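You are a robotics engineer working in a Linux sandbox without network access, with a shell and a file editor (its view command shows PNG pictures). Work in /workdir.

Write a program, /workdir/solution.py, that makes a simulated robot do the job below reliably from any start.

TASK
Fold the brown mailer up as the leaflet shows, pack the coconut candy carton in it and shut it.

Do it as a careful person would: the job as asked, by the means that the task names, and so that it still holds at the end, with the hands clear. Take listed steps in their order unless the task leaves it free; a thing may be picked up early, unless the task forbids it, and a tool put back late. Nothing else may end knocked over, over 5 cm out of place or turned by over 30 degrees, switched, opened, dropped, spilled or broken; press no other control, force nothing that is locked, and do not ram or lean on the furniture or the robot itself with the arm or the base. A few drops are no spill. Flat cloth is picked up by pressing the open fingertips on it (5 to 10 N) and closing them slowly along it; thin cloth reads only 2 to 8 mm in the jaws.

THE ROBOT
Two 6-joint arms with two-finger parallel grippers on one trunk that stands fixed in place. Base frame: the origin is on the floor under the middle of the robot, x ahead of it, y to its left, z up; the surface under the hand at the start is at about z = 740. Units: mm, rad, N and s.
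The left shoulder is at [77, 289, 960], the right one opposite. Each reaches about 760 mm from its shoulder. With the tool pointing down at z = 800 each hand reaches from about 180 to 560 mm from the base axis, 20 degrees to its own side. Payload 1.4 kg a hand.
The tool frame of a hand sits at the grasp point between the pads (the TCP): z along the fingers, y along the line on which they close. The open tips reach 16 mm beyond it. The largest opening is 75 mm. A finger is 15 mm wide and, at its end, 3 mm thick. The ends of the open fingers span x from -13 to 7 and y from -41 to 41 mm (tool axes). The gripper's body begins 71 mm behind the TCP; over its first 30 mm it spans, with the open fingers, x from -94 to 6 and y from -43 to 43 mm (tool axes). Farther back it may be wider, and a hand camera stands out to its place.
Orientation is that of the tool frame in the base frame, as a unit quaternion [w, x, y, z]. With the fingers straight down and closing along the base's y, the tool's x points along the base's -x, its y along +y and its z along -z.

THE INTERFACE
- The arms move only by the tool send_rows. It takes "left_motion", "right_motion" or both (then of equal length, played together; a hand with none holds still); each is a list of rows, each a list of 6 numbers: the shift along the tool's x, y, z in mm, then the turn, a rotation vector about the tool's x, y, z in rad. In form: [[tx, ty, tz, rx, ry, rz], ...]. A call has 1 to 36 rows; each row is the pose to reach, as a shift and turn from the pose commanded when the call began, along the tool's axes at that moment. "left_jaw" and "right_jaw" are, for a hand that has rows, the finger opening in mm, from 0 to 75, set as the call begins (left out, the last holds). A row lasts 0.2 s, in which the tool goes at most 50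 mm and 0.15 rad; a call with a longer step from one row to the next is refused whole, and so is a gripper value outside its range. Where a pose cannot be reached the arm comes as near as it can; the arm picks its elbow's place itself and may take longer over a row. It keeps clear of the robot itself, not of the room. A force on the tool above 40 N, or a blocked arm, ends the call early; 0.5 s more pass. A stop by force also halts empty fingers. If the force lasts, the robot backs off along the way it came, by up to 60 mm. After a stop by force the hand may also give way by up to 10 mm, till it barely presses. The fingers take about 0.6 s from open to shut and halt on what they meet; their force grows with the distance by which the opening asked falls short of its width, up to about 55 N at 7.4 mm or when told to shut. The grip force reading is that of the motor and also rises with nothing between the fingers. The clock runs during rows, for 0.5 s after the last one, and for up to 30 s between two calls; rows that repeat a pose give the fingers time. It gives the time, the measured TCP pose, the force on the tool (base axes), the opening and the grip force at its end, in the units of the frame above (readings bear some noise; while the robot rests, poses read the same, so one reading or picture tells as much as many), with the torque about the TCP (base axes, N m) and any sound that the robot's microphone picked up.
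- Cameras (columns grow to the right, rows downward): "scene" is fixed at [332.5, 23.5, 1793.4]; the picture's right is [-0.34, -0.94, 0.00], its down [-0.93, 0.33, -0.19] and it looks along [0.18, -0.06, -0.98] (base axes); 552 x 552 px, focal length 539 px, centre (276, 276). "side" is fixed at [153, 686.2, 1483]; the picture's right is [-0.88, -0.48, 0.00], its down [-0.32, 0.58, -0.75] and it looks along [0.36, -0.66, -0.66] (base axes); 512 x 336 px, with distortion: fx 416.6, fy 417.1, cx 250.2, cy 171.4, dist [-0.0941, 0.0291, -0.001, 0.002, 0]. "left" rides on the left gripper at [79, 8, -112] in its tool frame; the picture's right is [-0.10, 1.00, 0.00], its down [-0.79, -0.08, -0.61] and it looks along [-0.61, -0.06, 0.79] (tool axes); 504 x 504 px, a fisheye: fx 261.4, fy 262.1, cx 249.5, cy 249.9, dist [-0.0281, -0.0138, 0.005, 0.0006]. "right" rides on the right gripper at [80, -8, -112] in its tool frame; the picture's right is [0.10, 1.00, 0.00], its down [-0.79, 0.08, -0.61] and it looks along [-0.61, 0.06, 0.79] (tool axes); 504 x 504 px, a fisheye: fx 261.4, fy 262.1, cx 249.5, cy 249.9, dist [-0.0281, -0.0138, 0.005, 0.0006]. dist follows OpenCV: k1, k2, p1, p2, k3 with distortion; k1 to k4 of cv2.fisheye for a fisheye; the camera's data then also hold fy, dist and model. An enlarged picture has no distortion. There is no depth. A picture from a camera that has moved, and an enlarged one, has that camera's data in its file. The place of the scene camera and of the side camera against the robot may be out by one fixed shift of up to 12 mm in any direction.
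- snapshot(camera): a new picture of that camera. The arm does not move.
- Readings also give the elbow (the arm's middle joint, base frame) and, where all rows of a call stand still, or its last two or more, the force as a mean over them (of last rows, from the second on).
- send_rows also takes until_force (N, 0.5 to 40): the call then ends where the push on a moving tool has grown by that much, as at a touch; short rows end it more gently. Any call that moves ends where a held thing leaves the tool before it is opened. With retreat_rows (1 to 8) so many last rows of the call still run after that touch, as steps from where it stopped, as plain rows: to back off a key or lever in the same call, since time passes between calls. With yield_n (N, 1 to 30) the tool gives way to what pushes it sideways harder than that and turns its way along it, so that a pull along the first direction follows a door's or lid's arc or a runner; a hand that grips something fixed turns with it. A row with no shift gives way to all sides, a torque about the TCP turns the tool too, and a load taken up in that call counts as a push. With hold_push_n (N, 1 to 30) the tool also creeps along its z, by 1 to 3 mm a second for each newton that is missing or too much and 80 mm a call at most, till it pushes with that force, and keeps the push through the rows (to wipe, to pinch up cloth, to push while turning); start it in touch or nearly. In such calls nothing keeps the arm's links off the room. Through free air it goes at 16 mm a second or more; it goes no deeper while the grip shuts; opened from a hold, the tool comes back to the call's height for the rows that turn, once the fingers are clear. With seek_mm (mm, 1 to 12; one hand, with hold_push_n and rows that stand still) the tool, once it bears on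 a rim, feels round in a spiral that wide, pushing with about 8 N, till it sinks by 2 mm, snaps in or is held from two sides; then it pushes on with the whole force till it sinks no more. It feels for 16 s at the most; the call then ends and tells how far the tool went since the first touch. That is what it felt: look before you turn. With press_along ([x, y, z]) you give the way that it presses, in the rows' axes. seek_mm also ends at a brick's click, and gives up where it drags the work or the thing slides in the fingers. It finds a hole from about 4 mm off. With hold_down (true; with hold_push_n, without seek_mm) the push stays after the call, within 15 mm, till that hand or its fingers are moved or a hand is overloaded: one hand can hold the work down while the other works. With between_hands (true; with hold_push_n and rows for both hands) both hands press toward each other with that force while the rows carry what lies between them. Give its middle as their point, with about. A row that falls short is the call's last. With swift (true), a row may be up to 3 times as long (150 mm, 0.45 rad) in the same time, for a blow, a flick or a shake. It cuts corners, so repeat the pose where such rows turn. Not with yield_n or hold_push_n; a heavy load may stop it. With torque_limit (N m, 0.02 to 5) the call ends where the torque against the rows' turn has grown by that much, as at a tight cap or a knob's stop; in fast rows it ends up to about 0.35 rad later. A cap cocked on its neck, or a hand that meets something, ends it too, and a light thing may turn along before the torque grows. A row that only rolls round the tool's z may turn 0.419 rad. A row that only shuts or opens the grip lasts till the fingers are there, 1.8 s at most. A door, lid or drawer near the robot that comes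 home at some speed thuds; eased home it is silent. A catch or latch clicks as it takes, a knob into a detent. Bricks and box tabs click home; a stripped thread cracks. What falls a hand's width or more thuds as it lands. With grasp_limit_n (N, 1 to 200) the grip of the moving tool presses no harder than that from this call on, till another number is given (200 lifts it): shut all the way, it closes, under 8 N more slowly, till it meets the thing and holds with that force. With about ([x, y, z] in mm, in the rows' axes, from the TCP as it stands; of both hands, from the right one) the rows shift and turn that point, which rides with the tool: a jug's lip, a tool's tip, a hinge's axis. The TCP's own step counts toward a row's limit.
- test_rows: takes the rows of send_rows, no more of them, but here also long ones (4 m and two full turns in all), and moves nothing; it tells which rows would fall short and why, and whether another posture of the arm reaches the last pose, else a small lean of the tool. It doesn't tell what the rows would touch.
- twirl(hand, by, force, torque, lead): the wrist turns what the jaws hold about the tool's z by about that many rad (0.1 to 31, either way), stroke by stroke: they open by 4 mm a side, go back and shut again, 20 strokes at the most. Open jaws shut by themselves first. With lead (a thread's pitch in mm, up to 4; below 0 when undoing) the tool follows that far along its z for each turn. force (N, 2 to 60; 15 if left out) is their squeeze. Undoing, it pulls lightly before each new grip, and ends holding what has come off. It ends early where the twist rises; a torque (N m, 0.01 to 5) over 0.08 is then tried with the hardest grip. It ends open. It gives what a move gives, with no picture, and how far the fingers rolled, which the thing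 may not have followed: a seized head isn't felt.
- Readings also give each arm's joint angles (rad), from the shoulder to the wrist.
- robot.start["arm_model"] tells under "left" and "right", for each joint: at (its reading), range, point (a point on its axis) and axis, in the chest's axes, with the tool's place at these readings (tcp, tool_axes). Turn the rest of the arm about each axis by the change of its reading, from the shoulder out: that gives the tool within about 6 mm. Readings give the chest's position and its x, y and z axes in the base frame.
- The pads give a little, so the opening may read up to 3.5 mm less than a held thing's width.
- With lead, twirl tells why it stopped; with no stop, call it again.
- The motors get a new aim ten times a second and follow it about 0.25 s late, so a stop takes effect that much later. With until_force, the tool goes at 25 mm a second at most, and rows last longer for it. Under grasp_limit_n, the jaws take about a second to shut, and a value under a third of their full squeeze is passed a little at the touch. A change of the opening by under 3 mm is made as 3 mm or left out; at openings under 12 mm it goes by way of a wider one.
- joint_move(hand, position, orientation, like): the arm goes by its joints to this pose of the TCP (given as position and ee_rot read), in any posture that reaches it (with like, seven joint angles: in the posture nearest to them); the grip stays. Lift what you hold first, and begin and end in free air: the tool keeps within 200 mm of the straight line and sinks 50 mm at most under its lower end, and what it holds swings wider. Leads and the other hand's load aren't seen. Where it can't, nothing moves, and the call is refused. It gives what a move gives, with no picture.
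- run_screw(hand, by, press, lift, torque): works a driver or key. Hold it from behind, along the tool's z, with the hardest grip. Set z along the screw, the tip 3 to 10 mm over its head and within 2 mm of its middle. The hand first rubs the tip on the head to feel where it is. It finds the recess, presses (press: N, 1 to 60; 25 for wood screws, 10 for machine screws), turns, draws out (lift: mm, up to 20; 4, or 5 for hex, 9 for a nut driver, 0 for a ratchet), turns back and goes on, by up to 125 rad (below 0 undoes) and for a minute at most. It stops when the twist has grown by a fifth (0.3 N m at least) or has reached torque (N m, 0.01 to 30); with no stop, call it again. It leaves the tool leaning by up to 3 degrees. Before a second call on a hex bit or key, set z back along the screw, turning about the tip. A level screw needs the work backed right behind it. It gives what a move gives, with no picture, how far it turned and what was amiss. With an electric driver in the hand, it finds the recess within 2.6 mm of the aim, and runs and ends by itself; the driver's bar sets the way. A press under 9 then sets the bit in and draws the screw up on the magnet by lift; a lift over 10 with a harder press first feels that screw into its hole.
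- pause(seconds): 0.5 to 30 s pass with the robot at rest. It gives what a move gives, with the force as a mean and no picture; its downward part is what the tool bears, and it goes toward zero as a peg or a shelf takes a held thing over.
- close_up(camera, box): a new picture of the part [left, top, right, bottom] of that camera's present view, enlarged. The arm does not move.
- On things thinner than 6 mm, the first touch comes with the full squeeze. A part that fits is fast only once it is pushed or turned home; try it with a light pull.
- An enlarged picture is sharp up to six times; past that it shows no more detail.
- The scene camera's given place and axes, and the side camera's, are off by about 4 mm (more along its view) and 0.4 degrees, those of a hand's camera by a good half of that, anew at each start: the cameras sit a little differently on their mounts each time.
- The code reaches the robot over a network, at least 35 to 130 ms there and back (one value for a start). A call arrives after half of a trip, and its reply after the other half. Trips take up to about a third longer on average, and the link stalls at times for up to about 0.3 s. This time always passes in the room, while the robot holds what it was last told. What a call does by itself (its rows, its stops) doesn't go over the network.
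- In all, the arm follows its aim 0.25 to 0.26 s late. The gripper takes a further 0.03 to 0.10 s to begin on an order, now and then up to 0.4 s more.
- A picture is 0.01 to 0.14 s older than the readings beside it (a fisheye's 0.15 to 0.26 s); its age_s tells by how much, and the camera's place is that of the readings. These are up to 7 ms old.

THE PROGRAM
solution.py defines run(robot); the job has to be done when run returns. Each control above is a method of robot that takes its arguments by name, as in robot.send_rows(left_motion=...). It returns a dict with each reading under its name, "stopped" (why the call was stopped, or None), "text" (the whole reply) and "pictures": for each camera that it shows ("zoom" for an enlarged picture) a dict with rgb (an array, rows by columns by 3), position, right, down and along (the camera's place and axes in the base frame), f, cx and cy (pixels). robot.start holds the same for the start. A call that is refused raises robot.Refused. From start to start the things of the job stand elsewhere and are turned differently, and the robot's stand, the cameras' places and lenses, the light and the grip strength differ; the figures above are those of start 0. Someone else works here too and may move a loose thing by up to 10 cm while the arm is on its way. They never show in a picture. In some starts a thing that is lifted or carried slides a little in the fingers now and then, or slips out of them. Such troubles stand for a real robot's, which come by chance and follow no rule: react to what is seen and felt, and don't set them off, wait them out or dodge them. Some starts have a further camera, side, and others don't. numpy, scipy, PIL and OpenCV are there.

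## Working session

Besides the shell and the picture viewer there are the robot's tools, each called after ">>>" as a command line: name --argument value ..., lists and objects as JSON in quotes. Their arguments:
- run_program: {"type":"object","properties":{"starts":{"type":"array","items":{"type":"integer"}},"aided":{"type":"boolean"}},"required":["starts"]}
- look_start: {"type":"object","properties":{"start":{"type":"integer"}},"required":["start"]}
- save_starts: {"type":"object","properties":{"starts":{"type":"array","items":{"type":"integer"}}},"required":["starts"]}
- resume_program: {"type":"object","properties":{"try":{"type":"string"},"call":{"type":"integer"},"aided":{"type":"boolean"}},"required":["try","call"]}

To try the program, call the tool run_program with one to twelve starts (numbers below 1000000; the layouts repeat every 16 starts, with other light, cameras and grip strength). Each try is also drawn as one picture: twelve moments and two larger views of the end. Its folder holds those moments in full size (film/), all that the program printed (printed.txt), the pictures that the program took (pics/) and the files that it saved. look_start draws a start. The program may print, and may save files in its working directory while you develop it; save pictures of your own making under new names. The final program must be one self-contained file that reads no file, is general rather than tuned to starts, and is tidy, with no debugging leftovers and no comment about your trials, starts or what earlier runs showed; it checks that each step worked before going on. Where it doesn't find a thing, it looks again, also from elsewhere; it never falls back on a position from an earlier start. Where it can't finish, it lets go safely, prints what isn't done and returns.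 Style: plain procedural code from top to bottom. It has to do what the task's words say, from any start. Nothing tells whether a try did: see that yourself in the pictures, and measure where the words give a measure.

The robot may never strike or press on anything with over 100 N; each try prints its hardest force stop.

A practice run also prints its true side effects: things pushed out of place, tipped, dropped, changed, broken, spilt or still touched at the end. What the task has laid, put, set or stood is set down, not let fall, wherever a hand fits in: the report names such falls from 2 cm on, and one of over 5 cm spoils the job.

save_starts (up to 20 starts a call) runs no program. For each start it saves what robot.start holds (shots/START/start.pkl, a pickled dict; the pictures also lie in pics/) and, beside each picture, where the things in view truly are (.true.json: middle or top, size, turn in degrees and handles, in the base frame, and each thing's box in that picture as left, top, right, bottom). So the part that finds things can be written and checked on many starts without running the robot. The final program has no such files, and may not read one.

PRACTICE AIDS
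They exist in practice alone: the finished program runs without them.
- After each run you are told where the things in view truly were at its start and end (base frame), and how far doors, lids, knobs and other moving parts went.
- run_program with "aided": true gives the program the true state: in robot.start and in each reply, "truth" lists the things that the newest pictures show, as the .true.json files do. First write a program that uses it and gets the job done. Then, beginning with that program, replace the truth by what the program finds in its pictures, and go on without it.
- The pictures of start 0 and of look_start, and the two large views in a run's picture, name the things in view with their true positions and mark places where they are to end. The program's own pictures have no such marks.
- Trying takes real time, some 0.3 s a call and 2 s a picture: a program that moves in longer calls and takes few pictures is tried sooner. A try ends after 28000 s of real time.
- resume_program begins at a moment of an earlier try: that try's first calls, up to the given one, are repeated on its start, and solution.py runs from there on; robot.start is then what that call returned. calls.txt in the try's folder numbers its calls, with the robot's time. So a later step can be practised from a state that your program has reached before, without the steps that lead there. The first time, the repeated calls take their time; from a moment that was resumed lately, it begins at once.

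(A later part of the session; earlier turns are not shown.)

```bash
cd /workdir && wc -l src/*.py && cat src/10_base.py src/20_move.py src/25_blank.py
```

```text
  163 src/10_base.py
  153 src/20_move.py
   63 src/25_blank.py
   97 src/30_see.py
   40 src/40_calib.py
   50 src/55_place.py
  242 src/60_fold.py
   91 src/70_shut.py
   54 src/90_dev.py
  953 total
import re

import cv2
import numpy as np
from scipy import ndimage
from scipy.optimize import least_squares
from scipy.spatial.transform import Rotation

HANDS = ("left", "right")
SIDE = {"left": 1, "right": -1}
OTHER = {"left": "right", "right": "left"}
JOINTS = [0, 1, 3, 4, 5, 6]
TIP = 16.0
UP = np.array([0, 0, 1.0])
S = {}


class Failed(Exception):
    """A step that cannot be finished."""


# ---------------------------------------------------------------- geometry

def frame(p=(0, 0, 0), R=None):
    T = np.eye(4)
    T[:3, 3] = p
    if R is not None:
        T[:3, :3] = R
    return T


def turn(v):
    v = np.asarray(v, float)
    a = np.sqrt(v @ v)
    if a < 1e-12:
        return np.eye(3)
    x, y, z = v / a
    K = np.array([[0, -z, y], [z, 0, -x], [-y, x, 0]])
    return np.eye(3) + np.sin(a) * K + (1 - np.cos(a)) * K @ K


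def unturn(R):
    v = 0.5 * np.array([R[2, 1] - R[1, 2], R[0, 2] - R[2, 0], R[1, 0] - R[0, 1]])
    s, c = np.sqrt(v @ v), 0.5 * (R[0, 0] + R[1, 1] + R[2, 2] - 1)
    if c < -0.9:
        return Rotation.from_matrix(R).as_rotvec()
    return v if s < 1e-9 else v * np.arctan2(s, c) / s


def about(axis, degrees):
    return turn(np.radians(degrees) * np.eye(3)["xyz".index(axis)])


def carry(T, points):
    return np.asarray(points, float) @ T[:3, :3].T + T[:3, 3]


def inverse(T):
    return frame(-T[:3, :3].T @ T[:3, 3], T[:3, :3].T)


def blend(A, B, s):
    return frame(A[:3, 3] + (B[:3, 3] - A[:3, 3]) * s, A[:3, :3] @ turn(unturn(A[:3, :3].T @ B[:3, :3]) * s))


def apart(A, B):
    return np.linalg.norm(B[:3, 3] - A[:3, 3]), np.linalg.norm(unturn(A[:3, :3].T @ B[:3, :3]))


def flat_pose(x, y, yaw, z):
    return frame((x, y, z), about("z", yaw))


def yaw_of(T):
    return np.degrees(np.arctan2(T[1, 0], T[0, 0]))


def wrap(degrees):
    return (degrees + 180) % 360 - 180


def heading(degrees):
    return np.array([np.cos(np.radians(degrees)), np.sin(np.radians(degrees)), 0])


def attitude(toward, lean, camera):
    """The tool's axes when its wrist leans that many degrees toward one heading, with its camera toward another."""
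    z = -np.sin(np.radians(lean)) * heading(toward) - np.cos(np.radians(lean)) * UP
    x = turn(np.radians(lean) * heading(toward + 90)) @ heading(camera)
    return np.array([x, np.cross(z, x), z]).T


# ---------------------------------------------------------------- arm model

def make_arm(start, hand):
    m = start["arm_model"][hand]
    chest = np.array(start["chest position"])
    axes = np.array(m["axis"])[JOINTS]
    return {"at": np.array(m["at"])[JOINTS], "range": np.array(m["range"])[JOINTS],
            "point": np.array(m["point"])[JOINTS] + chest, "axis": axes / np.linalg.norm(axes, axis=1)[:, None],
            "tool": frame(np.array(m["tcp"]) + chest, Rotation.from_matrix(np.array(m["tool_axes"]).T).as_matrix()),
            "offset": np.zeros(6), "sag": np.zeros(3), "foot": np.eye(4), "tip": frame((0, 0, TIP)),
            "camera": inverse(read_pose(start, hand) @ frame((0, 0, TIP))) @ camera_pose(start["pictures"][hand])}


def chain(arm, q):
    """The tool's pose, and the joints' points and axes, at these joint angles."""
    R, p, points, axes = np.eye(3), np.zeros(3), [], []
    for point, axis, angle in zip(arm["point"], arm["axis"], q - arm["at"]):
        points.append(R @ point + p)
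        axes.append(R @ axis)
        R = R @ turn(axis * angle)
        p = points[-1] - R @ point
    return frame(p, R) @ arm["tool"], np.array(points), np.array(axes)


def jacobian(point, points, axes):
    return np.vstack([np.cross(axes, point - points).T, axes.T])


def weight_torques(arm, q):
    """What the arm's own weight asks of each joint, in N m."""
    T, points, axes = chain(arm, q)
    masses = [(1, 1.4, (points[1] + points[2]) / 2), (2, 1.0, (points[2] + points[3]) / 2),
              (3, 0.45, (points[3] + points[4]) / 2), (4, 1.0, carry(T, (-44, 0, -120)))]
    out = np.zeros(6)
    for last, kg, at in masses:
        d = (at - points[1:last + 1]) * kg * 0.00981
        out[1:last + 1] += d[:, 0] * axes[1:last + 1, 1] - d[:, 1] * axes[1:last + 1, 0]
    return out


def bend(arm, q):
    """How far the links stand from what the motors read."""
    return arm["offset"] + weight_torques(arm, q) * arm["sag"][[0, 0, 1, 2, 2, 2]]


def tip_pose(arm, q):
    """Where the fingertips truly are at these motor readings."""
    return arm["foot"] @ chain(arm, q + bend(arm, q))[0] @ arm["tip"]


def solve_arm(arm, T, q):
    """Motor angles that bring the fingertips to T; the place counts for more than the attitude."""
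    q = np.array(q, float)
    low, high = arm["range"][:, 0] + 0.06, arm["range"][:, 1] - 0.06
    low[2] = 0.3
    T = inverse(arm["foot"]) @ T
    for _ in range(40):
        F, points, axes = chain(arm, q + bend(arm, q))
        F = F @ arm["tip"]
        at = F[:3, 3]
        miss = np.r_[T[:3, 3] - at, 25 * unturn(T[:3, :3] @ F[:3, :3].T)]
        J = jacobian(at, points, axes) * np.array([1, 1, 1, 25, 25, 25])[:, None]
        pull = J.T @ miss
        J[:, ((q <= low) & (pull < 0)) | ((q >= high) & (pull > 0))] = 0
        step = np.linalg.solve(J.T @ J + np.eye(6), J.T @ miss)
        new = np.clip(q + step * min(1, 0.3 / (np.abs(step).max() + 1e-9)), low, high)
        done = np.abs(new - q).max() < 2e-4
        q = new
        if done:
            break
    return q, np.linalg.norm(miss[:3]), np.degrees(np.linalg.norm(miss[3:]) / 25)


# ---------------------------------------------------------------- moving
# The joints are springs with friction, so each command runs ahead of its aim by what friction and load will take.

STIFFNESS = np.array([80, 80, 80, 10, 10, 10.0])
STICK = np.radians([0.33, 0.28, 0.33, 0.66, 0.7, 0.72])
STICK_UNDER_LOAD = np.radians([0.12, 0.122, 0.125, 0.5, 0.9, 0.7])
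DROOP = np.radians([0, 0.15, 0.1, 0, 0, 0])
NO_PUSH = np.zeros(3)


def angles(hand):
    return np.array(S["reply"][hand + "_joint angles"])[JOINTS]


def tip(hand):
    return tip_pose(S["arm"][hand], angles(hand))


def aim(hand):
    return tip_pose(S["arm"][hand], S["aim"][hand])


def read_pose(reply, hand):
    w, x, y, z = reply[hand + "_ee_rot"]
    return frame(reply[hand + "_position"], Rotation.from_quat([x, y, z, w]).as_matrix())


def rest(seconds=0.5):
    S["reply"] = S["robot"].pause(seconds=seconds)


def take_stock(hand, q):
    """Start anew from a command of these motor angles."""
    S["sent"][hand], S["aim"][hand] = chain(S["arm"][hand], q)[0], np.array(q)
    S["lead"][hand], S["trim"][hand], S["push"][hand] = np.zeros(6), np.zeros(6), NO_PUSH


def jump(hand, q):
    """Go by the joints to these angles, in free air; afterwards the commanded pose is known exactly."""
    T = chain(S["arm"][hand], q)[0]
    x, y, z, w = Rotation.from_matrix(T[:3, :3]).as_quat()
    S["reply"] = S["robot"].joint_move(hand=hand, position=[float(v) for v in T[:3, 3]],
                                       orientation=[float(v) for v in (w, x, y, z)],
                                       like=[float(v) for v in np.insert(q, 2, 0)])
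    take_stock(hand, q)


def send(commands, jaws=None, **options):
    """Play lists of commanded motor angles, one list for each hand that moves."""
    count = max(len(c) for c in commands.values())
    poses = {h: [chain(S["arm"][h], c[min(i, len(c) - 1)])[0] for i in range(count)] for h, c in commands.items()}
    rows = {h: [] for h in poses}
    for i in range(count):
        before = {h: poses[h][i - 1] if i else S["sent"][h] for h in poses}
        parts = max(int(max(d / 48, a / 0.145)) + 1 for d, a in (apart(before[h], poses[h][i]) for h in poses))
        for h in poses:
            rows[h] += [blend(before[h], poses[h][i], (k + 1) / parts) for k in range(parts)]
    first, total, restarts = 0, len(next(iter(rows.values()))), 0
    while first < total:
        call = dict(options)
        for h in rows:
            steps = [inverse(S["sent"][h]) @ T for T in rows[h][first:first + 36]]
            call[h + "_motion"] = [[float(v) for v in np.r_[T[:3, 3], unturn(T[:3, :3])]] for T in steps]
            S["sent"][h] = rows[h][first:first + 36][-1]
            if jaws and h in jaws:
                call[h + "_jaw"] = float(jaws[h])
        S["reply"] = S["robot"].send_rows(**call)
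        stopped = S["reply"]["stopped"] or ""
        if "left the tool" in stopped and restarts < 4:
            # Springy board that brushes both fingers counts as held: go on from the row that was cut short.
            first, restarts = first + int(re.search(r"row (\d+)", stopped).group(1)) - 1, restarts + 1
            note("  restart", stopped)
            for h in rows:
                S["sent"][h] = read_pose(S["reply"], h)
            for h in rows:
                rows[h][first:first] = [blend(S["sent"][h], rows[h][first], s) for s in (0.34, 0.67)]
            total += 2
        elif stopped or "out of reach" in S["reply"]["text"]:
            for h in rows:
                take_stock(h, angles(h))
            raise Failed("a move ended early: " + (stopped or S["reply"]["text"].split("out of reach")[1][:150]))
        else:
            first += 36


def with_lead(hand, path, pushes):
    """Commands that run ahead of a path of motor angles by the joints' friction and by the wanted pushes (N)."""
    arm, before, out = S["arm"][hand], S["aim"][hand], []
    lead, trim = S["lead"][hand], S["trim"][hand]
    for q, push in zip(path, pushes):
        lead = np.clip(lead + (q - before) / np.radians(0.1), -1, 1)
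        trim = trim * np.exp(-np.abs(q - before) / np.radians(8))
        T, points, axes = chain(arm, q)
        load = jacobian(carry(T, (0, 0, TIP)), points, axes)[:3].T @ push / 1000
        friction = STICK + STICK_UNDER_LOAD * np.abs(load - weight_torques(arm, q))
        command = q - DROOP + trim + lead * friction + load / STIFFNESS
        out.append(np.clip(command, arm["range"][:, 0] + 0.01, arm["range"][:, 1] - 0.01))
        before = q
    S["aim"][hand], S["lead"][hand], S["trim"][hand], S["push"][hand] = before, lead, trim, pushes[-1]
    return out


def course(hand, stations, mm=40, degrees=8):
    """Motor angles and pushes along straight lines through fingertip poses; a station is a pose, or a pose and a push."""
    arm, q, path, pushes = S["arm"][hand], S["aim"][hand], [], []
    A, before = aim(hand), S["push"][hand]
    for station in stations:
        B, push = station if isinstance(station, tuple) else (station, NO_PUSH)
        d, a = apart(A, B)
        n = max(1, int(np.ceil(max(d / mm, np.degrees(a) / degrees, np.linalg.norm(push - before) / 6) - 0.01)))
        for k in range(1, n + 1):
            q, miss, twist = solve_arm(arm, blend(A, B, k / n), q)
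            if miss > 4 or twist > 12:
                raise Failed(f"the {hand} hand cannot reach {blend(A, B, k / n)[:3, 3].round()}")
            path.append(q)
            pushes.append(before + (push - before) * k / n)
        if miss > 1 or twist > 3:
            note("  short", hand, round(miss, 1), round(twist, 1), np.degrees(q).round())
        A, before = B, push
    return path, pushes


def glide(hand, *stations, mm=40, degrees=8, jaw=None, **options):
    send({hand: with_lead(hand, *course(hand, stations, mm, degrees))}, None if jaw is None else {hand: jaw}, **options)


def glide_both(stations, jaws=None):
    courses = {h: course(h, s) for h, s in stations.items()}
    send({h: with_lead(h, *c) for h, c in courses.items()}, jaws)


def work(hand, *stations, mm=40):
    """Move one hand while the other, which holds the work down, answers its level pushes."""
    path, pushes = course(hand, stations, mm)
    holder = OTHER[hand]
    answers = [S["push"][holder] * UP - 0.6 * push * (1, 1, 0) for push in pushes]
    send({hand: with_lead(hand, path, pushes), holder: with_lead(holder, [S["aim"][holder]] * len(path), answers)})


def settle(hand, mm=1.2):
    """In free air, bring the fingertips onto their aim with the three big joints."""
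    arm, goal = S["arm"][hand], aim(hand)[:3, 3]
    for _ in range(3):
        miss = goal - tip(hand)[:3, 3]
        if np.linalg.norm(miss) < mm:
            return
        T, points, axes = chain(arm, angles(hand))
        step = np.linalg.solve(jacobian(carry(T, (0, 0, TIP)), points, axes)[:3, :3], miss)
        S["trim"][hand][:3] += 0.85 * step
        S["lead"][hand][:3] = np.where(np.abs(step) > np.radians(0.1), 0.85 * np.sign(step), S["lead"][hand][:3])
        send({hand: with_lead(hand, [S["aim"][hand]], [S["push"][hand]])})


# ---------------------------------------------------------------- the mailer's shape
# The mailer's frame: origin on the table under the middle of its floor, x to its right, y toward the lid, z up.
# A panel is its parent, a point on its crease, the way it points from there, and its outline in the flat blank.

BOARD = 3.0
HALF_OUTLINE = [
    (0, -105.3), (5.3, -106.8), (9.2, -110.7), (10.6, -116), (89.5, -116), (91, -114), (119, -112.3), (143.7, -98.5),
    (143.7, -66), (139.5, -61.8), (139.5, -60), (150.7, -60), (151, -56), (212.2, -52.8), (212.2, -43), (215.3, -40),
    (215.3, -21), (212.2, -18.5), (212.2, 18.5), (215.3, 21), (215.3, 40), (212.2, 43), (212.2, 52.8), (151, 56),
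    (150.7, 60), (139.5, 60), (139.5, 61.8), (143.7, 66), (143.7, 98.5), (119, 112.3), (91, 114), (89, 117), (89, 120),
    (96.5, 124), (104.5, 130.5), (114, 142), (126, 161), (130, 167.5), (130, 205.7), (82.5, 223.3), (82, 230), (77, 231),
    (77, 259), (75.5, 267), (70.5, 275), (63.5, 279.5), (55.5, 281.3), (0, 281.3)]


def whole(half):
    return np.array(half + [(-x, y) for x, y in half[::-1] if x], float)


def make_panels():
    ear = [(89.9, 61.8), (139.5, 61.8), (143.7, 66), (143.7, 98.5), (119, 112.3), (89.9, 114)]
    panels = {"floor": (None, (0, 0), (0, 1), whole([(93.2, -59), (93.2, 59)])),
              "front": ("floor", (0, -59), (0, -1), whole(HALF_OUTLINE[:4] + [(89.9, -116), (89.9, -59)])),
              "back": ("floor", (0, 59), (0, 1), whole([(89.9, 59), (89.9, 117)])),
              "lid": ("back", (0, 117), (0, 1), whole([(82, 117), (82, 231.5)])),
              "tuck": ("lid", (0, 231.5), (0, 1), whole([(77, 231.5)] + HALF_OUTLINE[-6:-1]))}
    for hand in HANDS:
        for name, parent, x, outline in (
                ("front ear", "front", 89.9, [(x, -y) for x, y in ear[::-1]]), ("back ear", "back", 89.9, ear),
                ("outer", "floor", 93.2, [(93.2, -59.5), (151.4, -60), (151.4, 60), (93.2, 59.5)]),
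                ("top", hand + " outer", 151.4, [(151.4, -56), (158.2, -55.6), (158.2, 55.6), (151.4, 56)]),
                ("inner", hand + " top", 158.2, [(158.2, -55.6)] + HALF_OUTLINE[13:23] + [(158.2, 55.6)]),
                ("wing", "lid", 82, [(82, 119)] + HALF_OUTLINE[32:39] + [(82, 223.3)])):
            s = -SIDE[hand]
            panels[hand + " " + name] = (parent, (s * x, 0), (s, 0), (np.array(outline) * (s, 1))[::s])
    return panels


OUTLINE = whole(HALF_OUTLINE)
PANELS = make_panels()


def panel_poses(box, folds):
    """For each panel, what takes it from the flat blank to its place, given the creases' angles in degrees."""
    poses = {}
    for name, (parent, (x, y), (u, v), _) in PANELS.items():
        R, hinge = turn(np.radians(folds.get(name, 0)) * np.array([v, -u, 0])), np.array([x, y, BOARD / 2])
        poses[name] = poses[parent] @ frame(hinge - R @ hinge, R) if parent else box
    return poses


def along_edges(polygon, step):
    """Points along a polygon's longer edges, with the edges' directions."""
    points, ways = [], []
    for a, b in zip(polygon, np.roll(polygon, -1, 0)):
        length = np.linalg.norm(b - a)
        if length >= 7:
            way = (b - a) / length
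            for s in np.linspace(2, length - 2, max(1, int((length - 3) / step)) + 2)[1:-1]:
                points.append(a + way * s)
                ways.append(way)
    return np.array(points), np.array(ways)
```

```bash
cd /workdir && cat src/30_see.py src/40_calib.py src/55_place.py src/90_dev.py
```

```text
# ---------------------------------------------------------------- pictures

def camera_pose(picture):
    axes = np.array([picture["right"], picture["down"], picture["along"]]).T
    return frame(picture["position"], Rotation.from_matrix(axes).as_matrix())


def project(picture, T, points):
    """Pixels (column, row) of points, for a camera at pose T."""
    d = (points - T[:3, 3]) @ T[:3, :3]
    if picture.get("model") == "fisheye":
        r = np.hypot(d[..., 0], d[..., 1]) + 1e-9
        a, k = np.arctan2(r, d[..., 2]), picture["dist"]
        s = a * (1 + a ** 2 * (k[0] + a ** 2 * (k[1] + a ** 2 * (k[2] + a ** 2 * k[3])))) / r
        x, y = d[..., 0] * s, d[..., 1] * s
    else:
        z = np.maximum(d[..., 2], 1e-3)
        x, y = d[..., 0] / z, d[..., 1] / z
        if picture.get("model") == "radial":
            k1, k2, p1, p2, k3 = picture["dist"]
            r2 = np.minimum(x * x + y * y, 2.0)
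            s = 1 + r2 * (k1 + r2 * (k2 + r2 * k3))
            x, y = x * s + 2 * p1 * x * y + p2 * (r2 + 2 * x * x), y * s + p1 * (r2 + 2 * y * y) + 2 * p2 * x * y
    return np.stack([picture["cx"] + picture["f"] * x, picture["cy"] + picture.get("fy", picture["f"]) * y], -1) - 0.5


def sample(image, pixels):
    return ndimage.map_coordinates(image, [pixels[..., 1], pixels[..., 0]], order=1, mode="nearest")


def redness(picture):
    """Above zero on brown board, below on the green table."""
    rgb = cv2.GaussianBlur(picture["rgb"].astype(np.float32), (0, 0), 0.6)
    return (rgb[..., 0] - rgb[..., 1]) / (rgb.sum(-1) + 30)


def find_edges(picture, red, T, points, outward, reach):
    """Search across projected edges for the step from board to table. Gives where found, the normals, and which."""
    pixels = project(picture, T, points)
    way = project(picture, T, points + np.cross([0, 0, 1], outward)) - pixels
    normal = np.stack([way[:, 1], -way[:, 0]], 1) / (np.linalg.norm(way, axis=1)[:, None] + 1e-9)
    normal *= np.sign(np.sum(normal * (project(picture, T, points + outward) - pixels), 1))[:, None]
    steps = np.arange(-reach - 3, reach + 3.01, 0.5)
    v = sample(red, pixels[:, None] + normal[:, None] * steps[None, :, None])
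    drop = v[:, 2:-6] - v[:, 6:-2]
    best = np.where((v[:, :-8] > 0.02) & (v[:, 8:] < -0.03), drop, 0)
    i, k = np.arange(len(v)), best.argmax(1)
    inside = ((pixels > 3) & (pixels < np.array(red.shape[::-1]) - 4)).all(1)
    found = (best[i, k] > 0.05) & inside & (k > 0) & (k < best.shape[1] - 1)
    k = np.clip(k, 1, best.shape[1] - 2)
    a, b, c = drop[i, k - 1], drop[i, k], drop[i, k + 1]
    at = steps[4:-4][k] + 0.5 * np.clip(0.5 * (a - c) / np.minimum(a - 2 * b + c, -1e-9), -1, 1)
    return pixels + normal * (at[:, None] - 0.33), normal, found


def nudged(T, x):
    return frame(T[:3, 3] + x[:3], turn(x[3:] / 200) @ T[:3, :3])


def fit_camera(picture, T, reaches):
    """The camera's pose in the frame of the flat blank, from a guess T, and how firmly the picture fixes it."""
    flat, ways = along_edges(OUTLINE, 4)
    outward = np.c_[ways[:, 1], -ways[:, 0], np.zeros(len(ways))]
    points = np.c_[flat, np.full(len(flat), BOARD / 2)] + 0.45 * outward
    red, x = redness(picture), np.zeros(6)
    for reach in reaches:
        seen, normal, found = find_edges(picture, red, nudged(T, x), points, outward, reach)

        def misses(v):
            across = np.sum((project(picture, nudged(T, v), points[found]) - seen[found]) * normal[found], 1)
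            return np.r_[across, v * (0.1 if reach > 10 else 0.005)]

        fit = least_squares(misses, x, loss="cauchy", f_scale=max(0.5, reach / 5))
        x = fit.x
    good = int(np.sum(np.abs(fit.fun[:-6]) < 0.7))
    if good < 50 or good < 0.75 * found.sum():
        return None
    spread = 0.6 ** 2 * np.linalg.inv(fit.jac.T @ fit.jac) + np.diag([0.35, 0.35, 0.35, 0.3, 0.3, 0.3]) ** 2
    return nudged(T, x), np.linalg.cholesky(np.linalg.inv(spread)).T


FINGERTIPS = np.array([[5.0, -39, 0], [5.0, 39, 0]])


def find_fingertips(pictures, camera):
    """The pixels of the open fingers' tips, which stand dark against whatever the hand has looked at."""
    bright = np.max([cv2.GaussianBlur(p["rgb"].max(-1).astype(np.float32), (0, 0), 0.5) for p in pictures], 0)
    out = []
    for u, v in project(pictures[0], camera, FINGERTIPS):
        du, dv = np.meshgrid(np.arange(-12, 12, 0.25), np.arange(-12, 14, 0.25))
        patch = sample(bright, np.stack([u + du, v + dv], -1))
        dark = patch < (np.percentile(patch, 3) + np.median(patch[:12])) / 2
        top = int(np.argmax(dark.sum(1) >= 6))
        out.append((u + du[top:top + 8][dark[top:top + 8]].mean(), v + dv[top, 0]))
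    return np.array(out)


# ---------------------------------------------------------------- calibration of the arms

ERRORS = np.r_[np.full(6, np.radians(2.0)), np.radians([0.1, 0.15, 0.3]), 3, 3, 3, np.radians([0.7, 0.7, 0.3]),
               3, 2, 3, np.radians([0.5, 0.5, 1.0]), 2, 2, 2, np.radians([0.25, 0.25, 0.25])]
PLAY = np.radians(0.14)


def with_errors(arm, x):
    """The arm as it would be with these errors of its joints, its foot, its hand and its camera's mount."""
    e, foot = x * ERRORS, frame(arm["point"][0])
    return dict(arm, offset=e[:6], sag=e[6:9], foot=foot @ frame(e[9:12], turn(e[12:15])) @ inverse(foot),
                tip=arm["tip"] @ frame(e[15:18], turn(e[18:21])), camera=arm["camera"] @ frame(e[21:24], turn(e[24:27])))


def calibrate(views, tips, blank):
    """Fit both arms' errors and the blank's pose to the hand cameras' views of the flat blank."""
    plain = {h: make_arm(S["robot"].start, h) for h in HANDS}
    n = len(ERRORS)

    def blank_at(x):
        return blank @ flat_pose(x[-4], x[-3], x[-2] / 4, x[-1] / 10)

    def misses_of(hand, x):
        own = x[:n] if hand == "left" else x[n:2 * n]
        arm, B, out = with_errors(plain[hand], own), inverse(blank_at(x)), [own]
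        for q, came, T, weight in views[hand]:
            C = B @ tip_pose(arm, q - PLAY * came) @ arm["camera"]
            out.append(weight @ np.r_[C[:3, 3] - T[:3, 3], 200 * unturn(C[:3, :3] @ T[:3, :3].T)])
        picture, pixels = tips[hand]
        out.append((project(picture, arm["camera"], FINGERTIPS) - pixels).ravel() / 0.5)
        return np.concatenate(out)

    fit = least_squares(lambda x: np.concatenate([misses_of(h, x) for h in HANDS] + [x[-4:] / 15]),
                        np.zeros(2 * n + 4), loss="soft_l1", f_scale=2.5, max_nfev=15)
    for i, hand in enumerate(HANDS):
        S["arm"][hand] = with_errors(plain[hand], fit.x[i * n:(i + 1) * n])
    S["fit"] = fit
    return blank_at(fit.x)


# ---------------------------------------------------------------- laying the blank where both hands can work on it

BLANK_MIDDLE = np.array([0, 70, BOARD])
SPOTS = np.array([(s * x, y, BOARD) for s in (-1, 1) for x, y in (
    (0, 255), (45, 255), (105, 187), (117, 85), (185, 28), (185, -28), (117, -85), (50, -88))], float)


def toward_shoulder(hand, p):
    d = S["arm"][hand]["point"][0] - p
    return np.degrees(np.arctan2(d[1], d[0]))


def easy_pose(hand, p, lean=25):
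    """A pose with the fingertips at p and the wrist leaning toward the arm's own shoulder."""
    toward = toward_shoulder(hand, p)
    return frame(p, attitude(toward, lean, toward + SIDE[hand] * 60))


def reaches(hand, T):
    toward = toward_shoulder(hand, T[:3, 3])
    q, miss, twist = solve_arm(S["arm"][hand], T, np.radians([wrap(toward + 180), 40, 95, 35, 90, 0]))
    return miss < 1 and twist < 2 and q[2] > np.radians(35)


def slide_blank(goal):
    """One stroke of pressed fingertips that takes the flat blank toward the goal."""
    start, end = carry(S["box"], BLANK_MIDDLE), carry(goal, BLANK_MIDDLE)
    far = np.linalg.norm(end - start) > 90
    twist = 0 if far else np.clip(wrap(yaw_of(goal) - yaw_of(S["box"])), -45, 45)

    def way(spot):
        arm = carry(S["box"], spot) - start
        return np.array([start + (end - start) * s + about("z", twist * s) @ arm for s in np.linspace(0, 1.1, 12)])

    ways = {}
    if far:
        hand = "left" if start[1] > 0 else "right"
        ways[hand] = way((0, 40, BOARD))
    for hand in () if far else HANDS:
        for w in sorted((way(spot) for spot in SPOTS), key=lambda w: -SIDE[hand] * w[:, 1].mean()):
            if w[:, 0].min() > max(S["edge"] + 12, 270) and all(reaches(hand, easy_pose(hand, p)) for p in w[[0, -1]]):
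                ways[hand] = w
                break
    poses = {h: [easy_pose(h, p) for p in w] for h, w in ways.items()}
    drags = {h: 3 * np.gradient(w, axis=0) / (np.linalg.norm(np.gradient(w, axis=0), axis=1)[:, None] + 0.1) for h, w in ways.items()}
    glide_both({h: [raised(p[0], 22), raised(p[0], 6)] for h, p in poses.items()}, {h: 0 for h in poses})
    glide_both({h: [raised(p[0], 3), p[0], (p[0], -5 * UP)] + [(T, d - 5 * UP) for T, d in zip(p, drags[h])]
                + [(p[-1], drags[h][-1] - 5 * UP)] * 2 + [p[-1], raised(p[-1], 22)] for h, p in poses.items()})


import pickle, time
np.set_printoptions(suppress=True, precision=1, linewidth=170)
NAMES={'front wall':'front','back wall':'back','lid':'lid','tuck flap':'tuck','lid tuck':'tuck'}
for _h in HANDS: NAMES.update({_h+' front ear':_h+' front ear',_h+' back ear':_h+' back ear',_h+' outer wall':_h+' outer',_h+' wall top':_h+' top',_h+' inner wall':_h+' inner',_h+' lid wing':_h+' wing'})
TRUE={'folds':{}}
class Counting:
    def __init__(s,robot,n=0): s.r=robot; s.n=n; s.start=robot.start; s.Refused=robot.Refused; s.read(robot.start)
    def read(s,r):
        for t in r.get('truth',[]):
            if 'now' in t and t['name'].startswith('brown mailer'):
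                k=t['name'][13:]; TRUE['folds'][NAMES.get(k,'tuck' if 'tuck' in k else k)]=t['now']
            elif t['name']=='brown mailer': TRUE['box']=t
            elif t['name']=='coconut candy carton': TRUE['carton']=t
    def __getattr__(s,k):
        def f(**a):
            s.n+=1; r=getattr(s.r,k)(**a); s.read(r)
            w=[l for l in r['text'].split('\n') if 'sound' in l.lower() or 'click' in l or 'thud' in l]
            if w: print('   HEARD',s.n,w)
            return r
        return f
def begin(robot,state=None):
    if state:
        d,t,n,st=pickle.load(open(state,'rb')); S.update(d); TRUE.update(t); S['robot']=Counting(robot,n); S['robot'].start=st; S['reply']=robot.start; return
    S.update(robot=Counting(robot), reply=robot.start, arm={h: make_arm(robot.start, h) for h in HANDS}, sent={}, aim={}, lead={}, trim={}, push={h:NO_PUSH for h in HANDS})
    for h in HANDS: take_stock(h,angles(h))
def checkpoint(name):
    pickle.dump(({k:v for k,v in S.items() if k not in('robot','fit')},TRUE,S['robot'].n,S['robot'].start),open(name+'.pkl','wb')); print('== %s call %d t %.0f'%(name,S['robot'].n,S['reply']['time']))
def tool(z, x):
    z = np.array(z, float); z /= np.linalg.norm(z); x = np.array(x, float); x -= z * (x @ z); x /= np.linalg.norm(x)
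    return np.array([x, np.cross(z, x), z]).T
def at(p, R, y=0):
    return S["box"] @ frame(p, R) @ frame((0, -y, 0))
def true_box():
    t = TRUE['box']; return flat_pose(t["centre"][0], t["centre"][1], t["yaw"], 740)
SEEN={}
def note(tag,*rest):
    if len(rest)!=1 or rest[0] not in HANDS: print(tag,*rest); return
    h=rest[0]; t=TRUE.get('box'); ch={k:round(v) for k,v in TRUE['folds'].items() if abs(v-SEEN.get(k,0))>0.9}; SEEN.update(ch)
    short=lambda k:k.replace('right ','R').replace('left ','L').replace('front ear','fe').replace('back ear','be')
    b='%d,%d,%d %d'%(*t['centre'],t['yaw'])+(' tilt %d'%t['tilt'] if t['tilt'] else '') if t else ''
    if b==SEEN.get('box'): b=''
    else: SEEN['box']=b
    print(tag,h[0],'%.0f,%.0f,%.1f'%tuple(tip_on_box(h)),'F%.0f,%.0f,%.0f'%tuple(np.array(S["reply"][h+"_wrist_force"])@S["box"][:3,:3]),' '.join(f'{short(k)}={v}' for k,v in ch.items()),b)
def zoom(p=(0, 0, 30), mm=180, cam="scene"):
    c = S["robot"].start["pictures"][cam]
    P = carry(S["box"], p); u, v = project(c, camera_pose(c), P); r = mm * c["f"] / np.linalg.norm(P - c["position"])
    H, W = c["rgb"].shape[:2]
    return S["robot"].close_up(camera=cam, box=[int(max(0, u - r)), int(max(0, v - r)), int(min(W, u + r)), int(min(H, v + r))])["pictures"]["zoom"]
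def lean(az,t):
    a,t=np.radians(az),np.radians(t);return np.array((-np.cos(a)*np.sin(t),-np.sin(a)*np.sin(t),-np.cos(t)))
def refresh(cam='scene'):
    S['robot'].snapshot(camera=cam); S['box']=true_box(); S['folds']=dict(TRUE['folds'])
```

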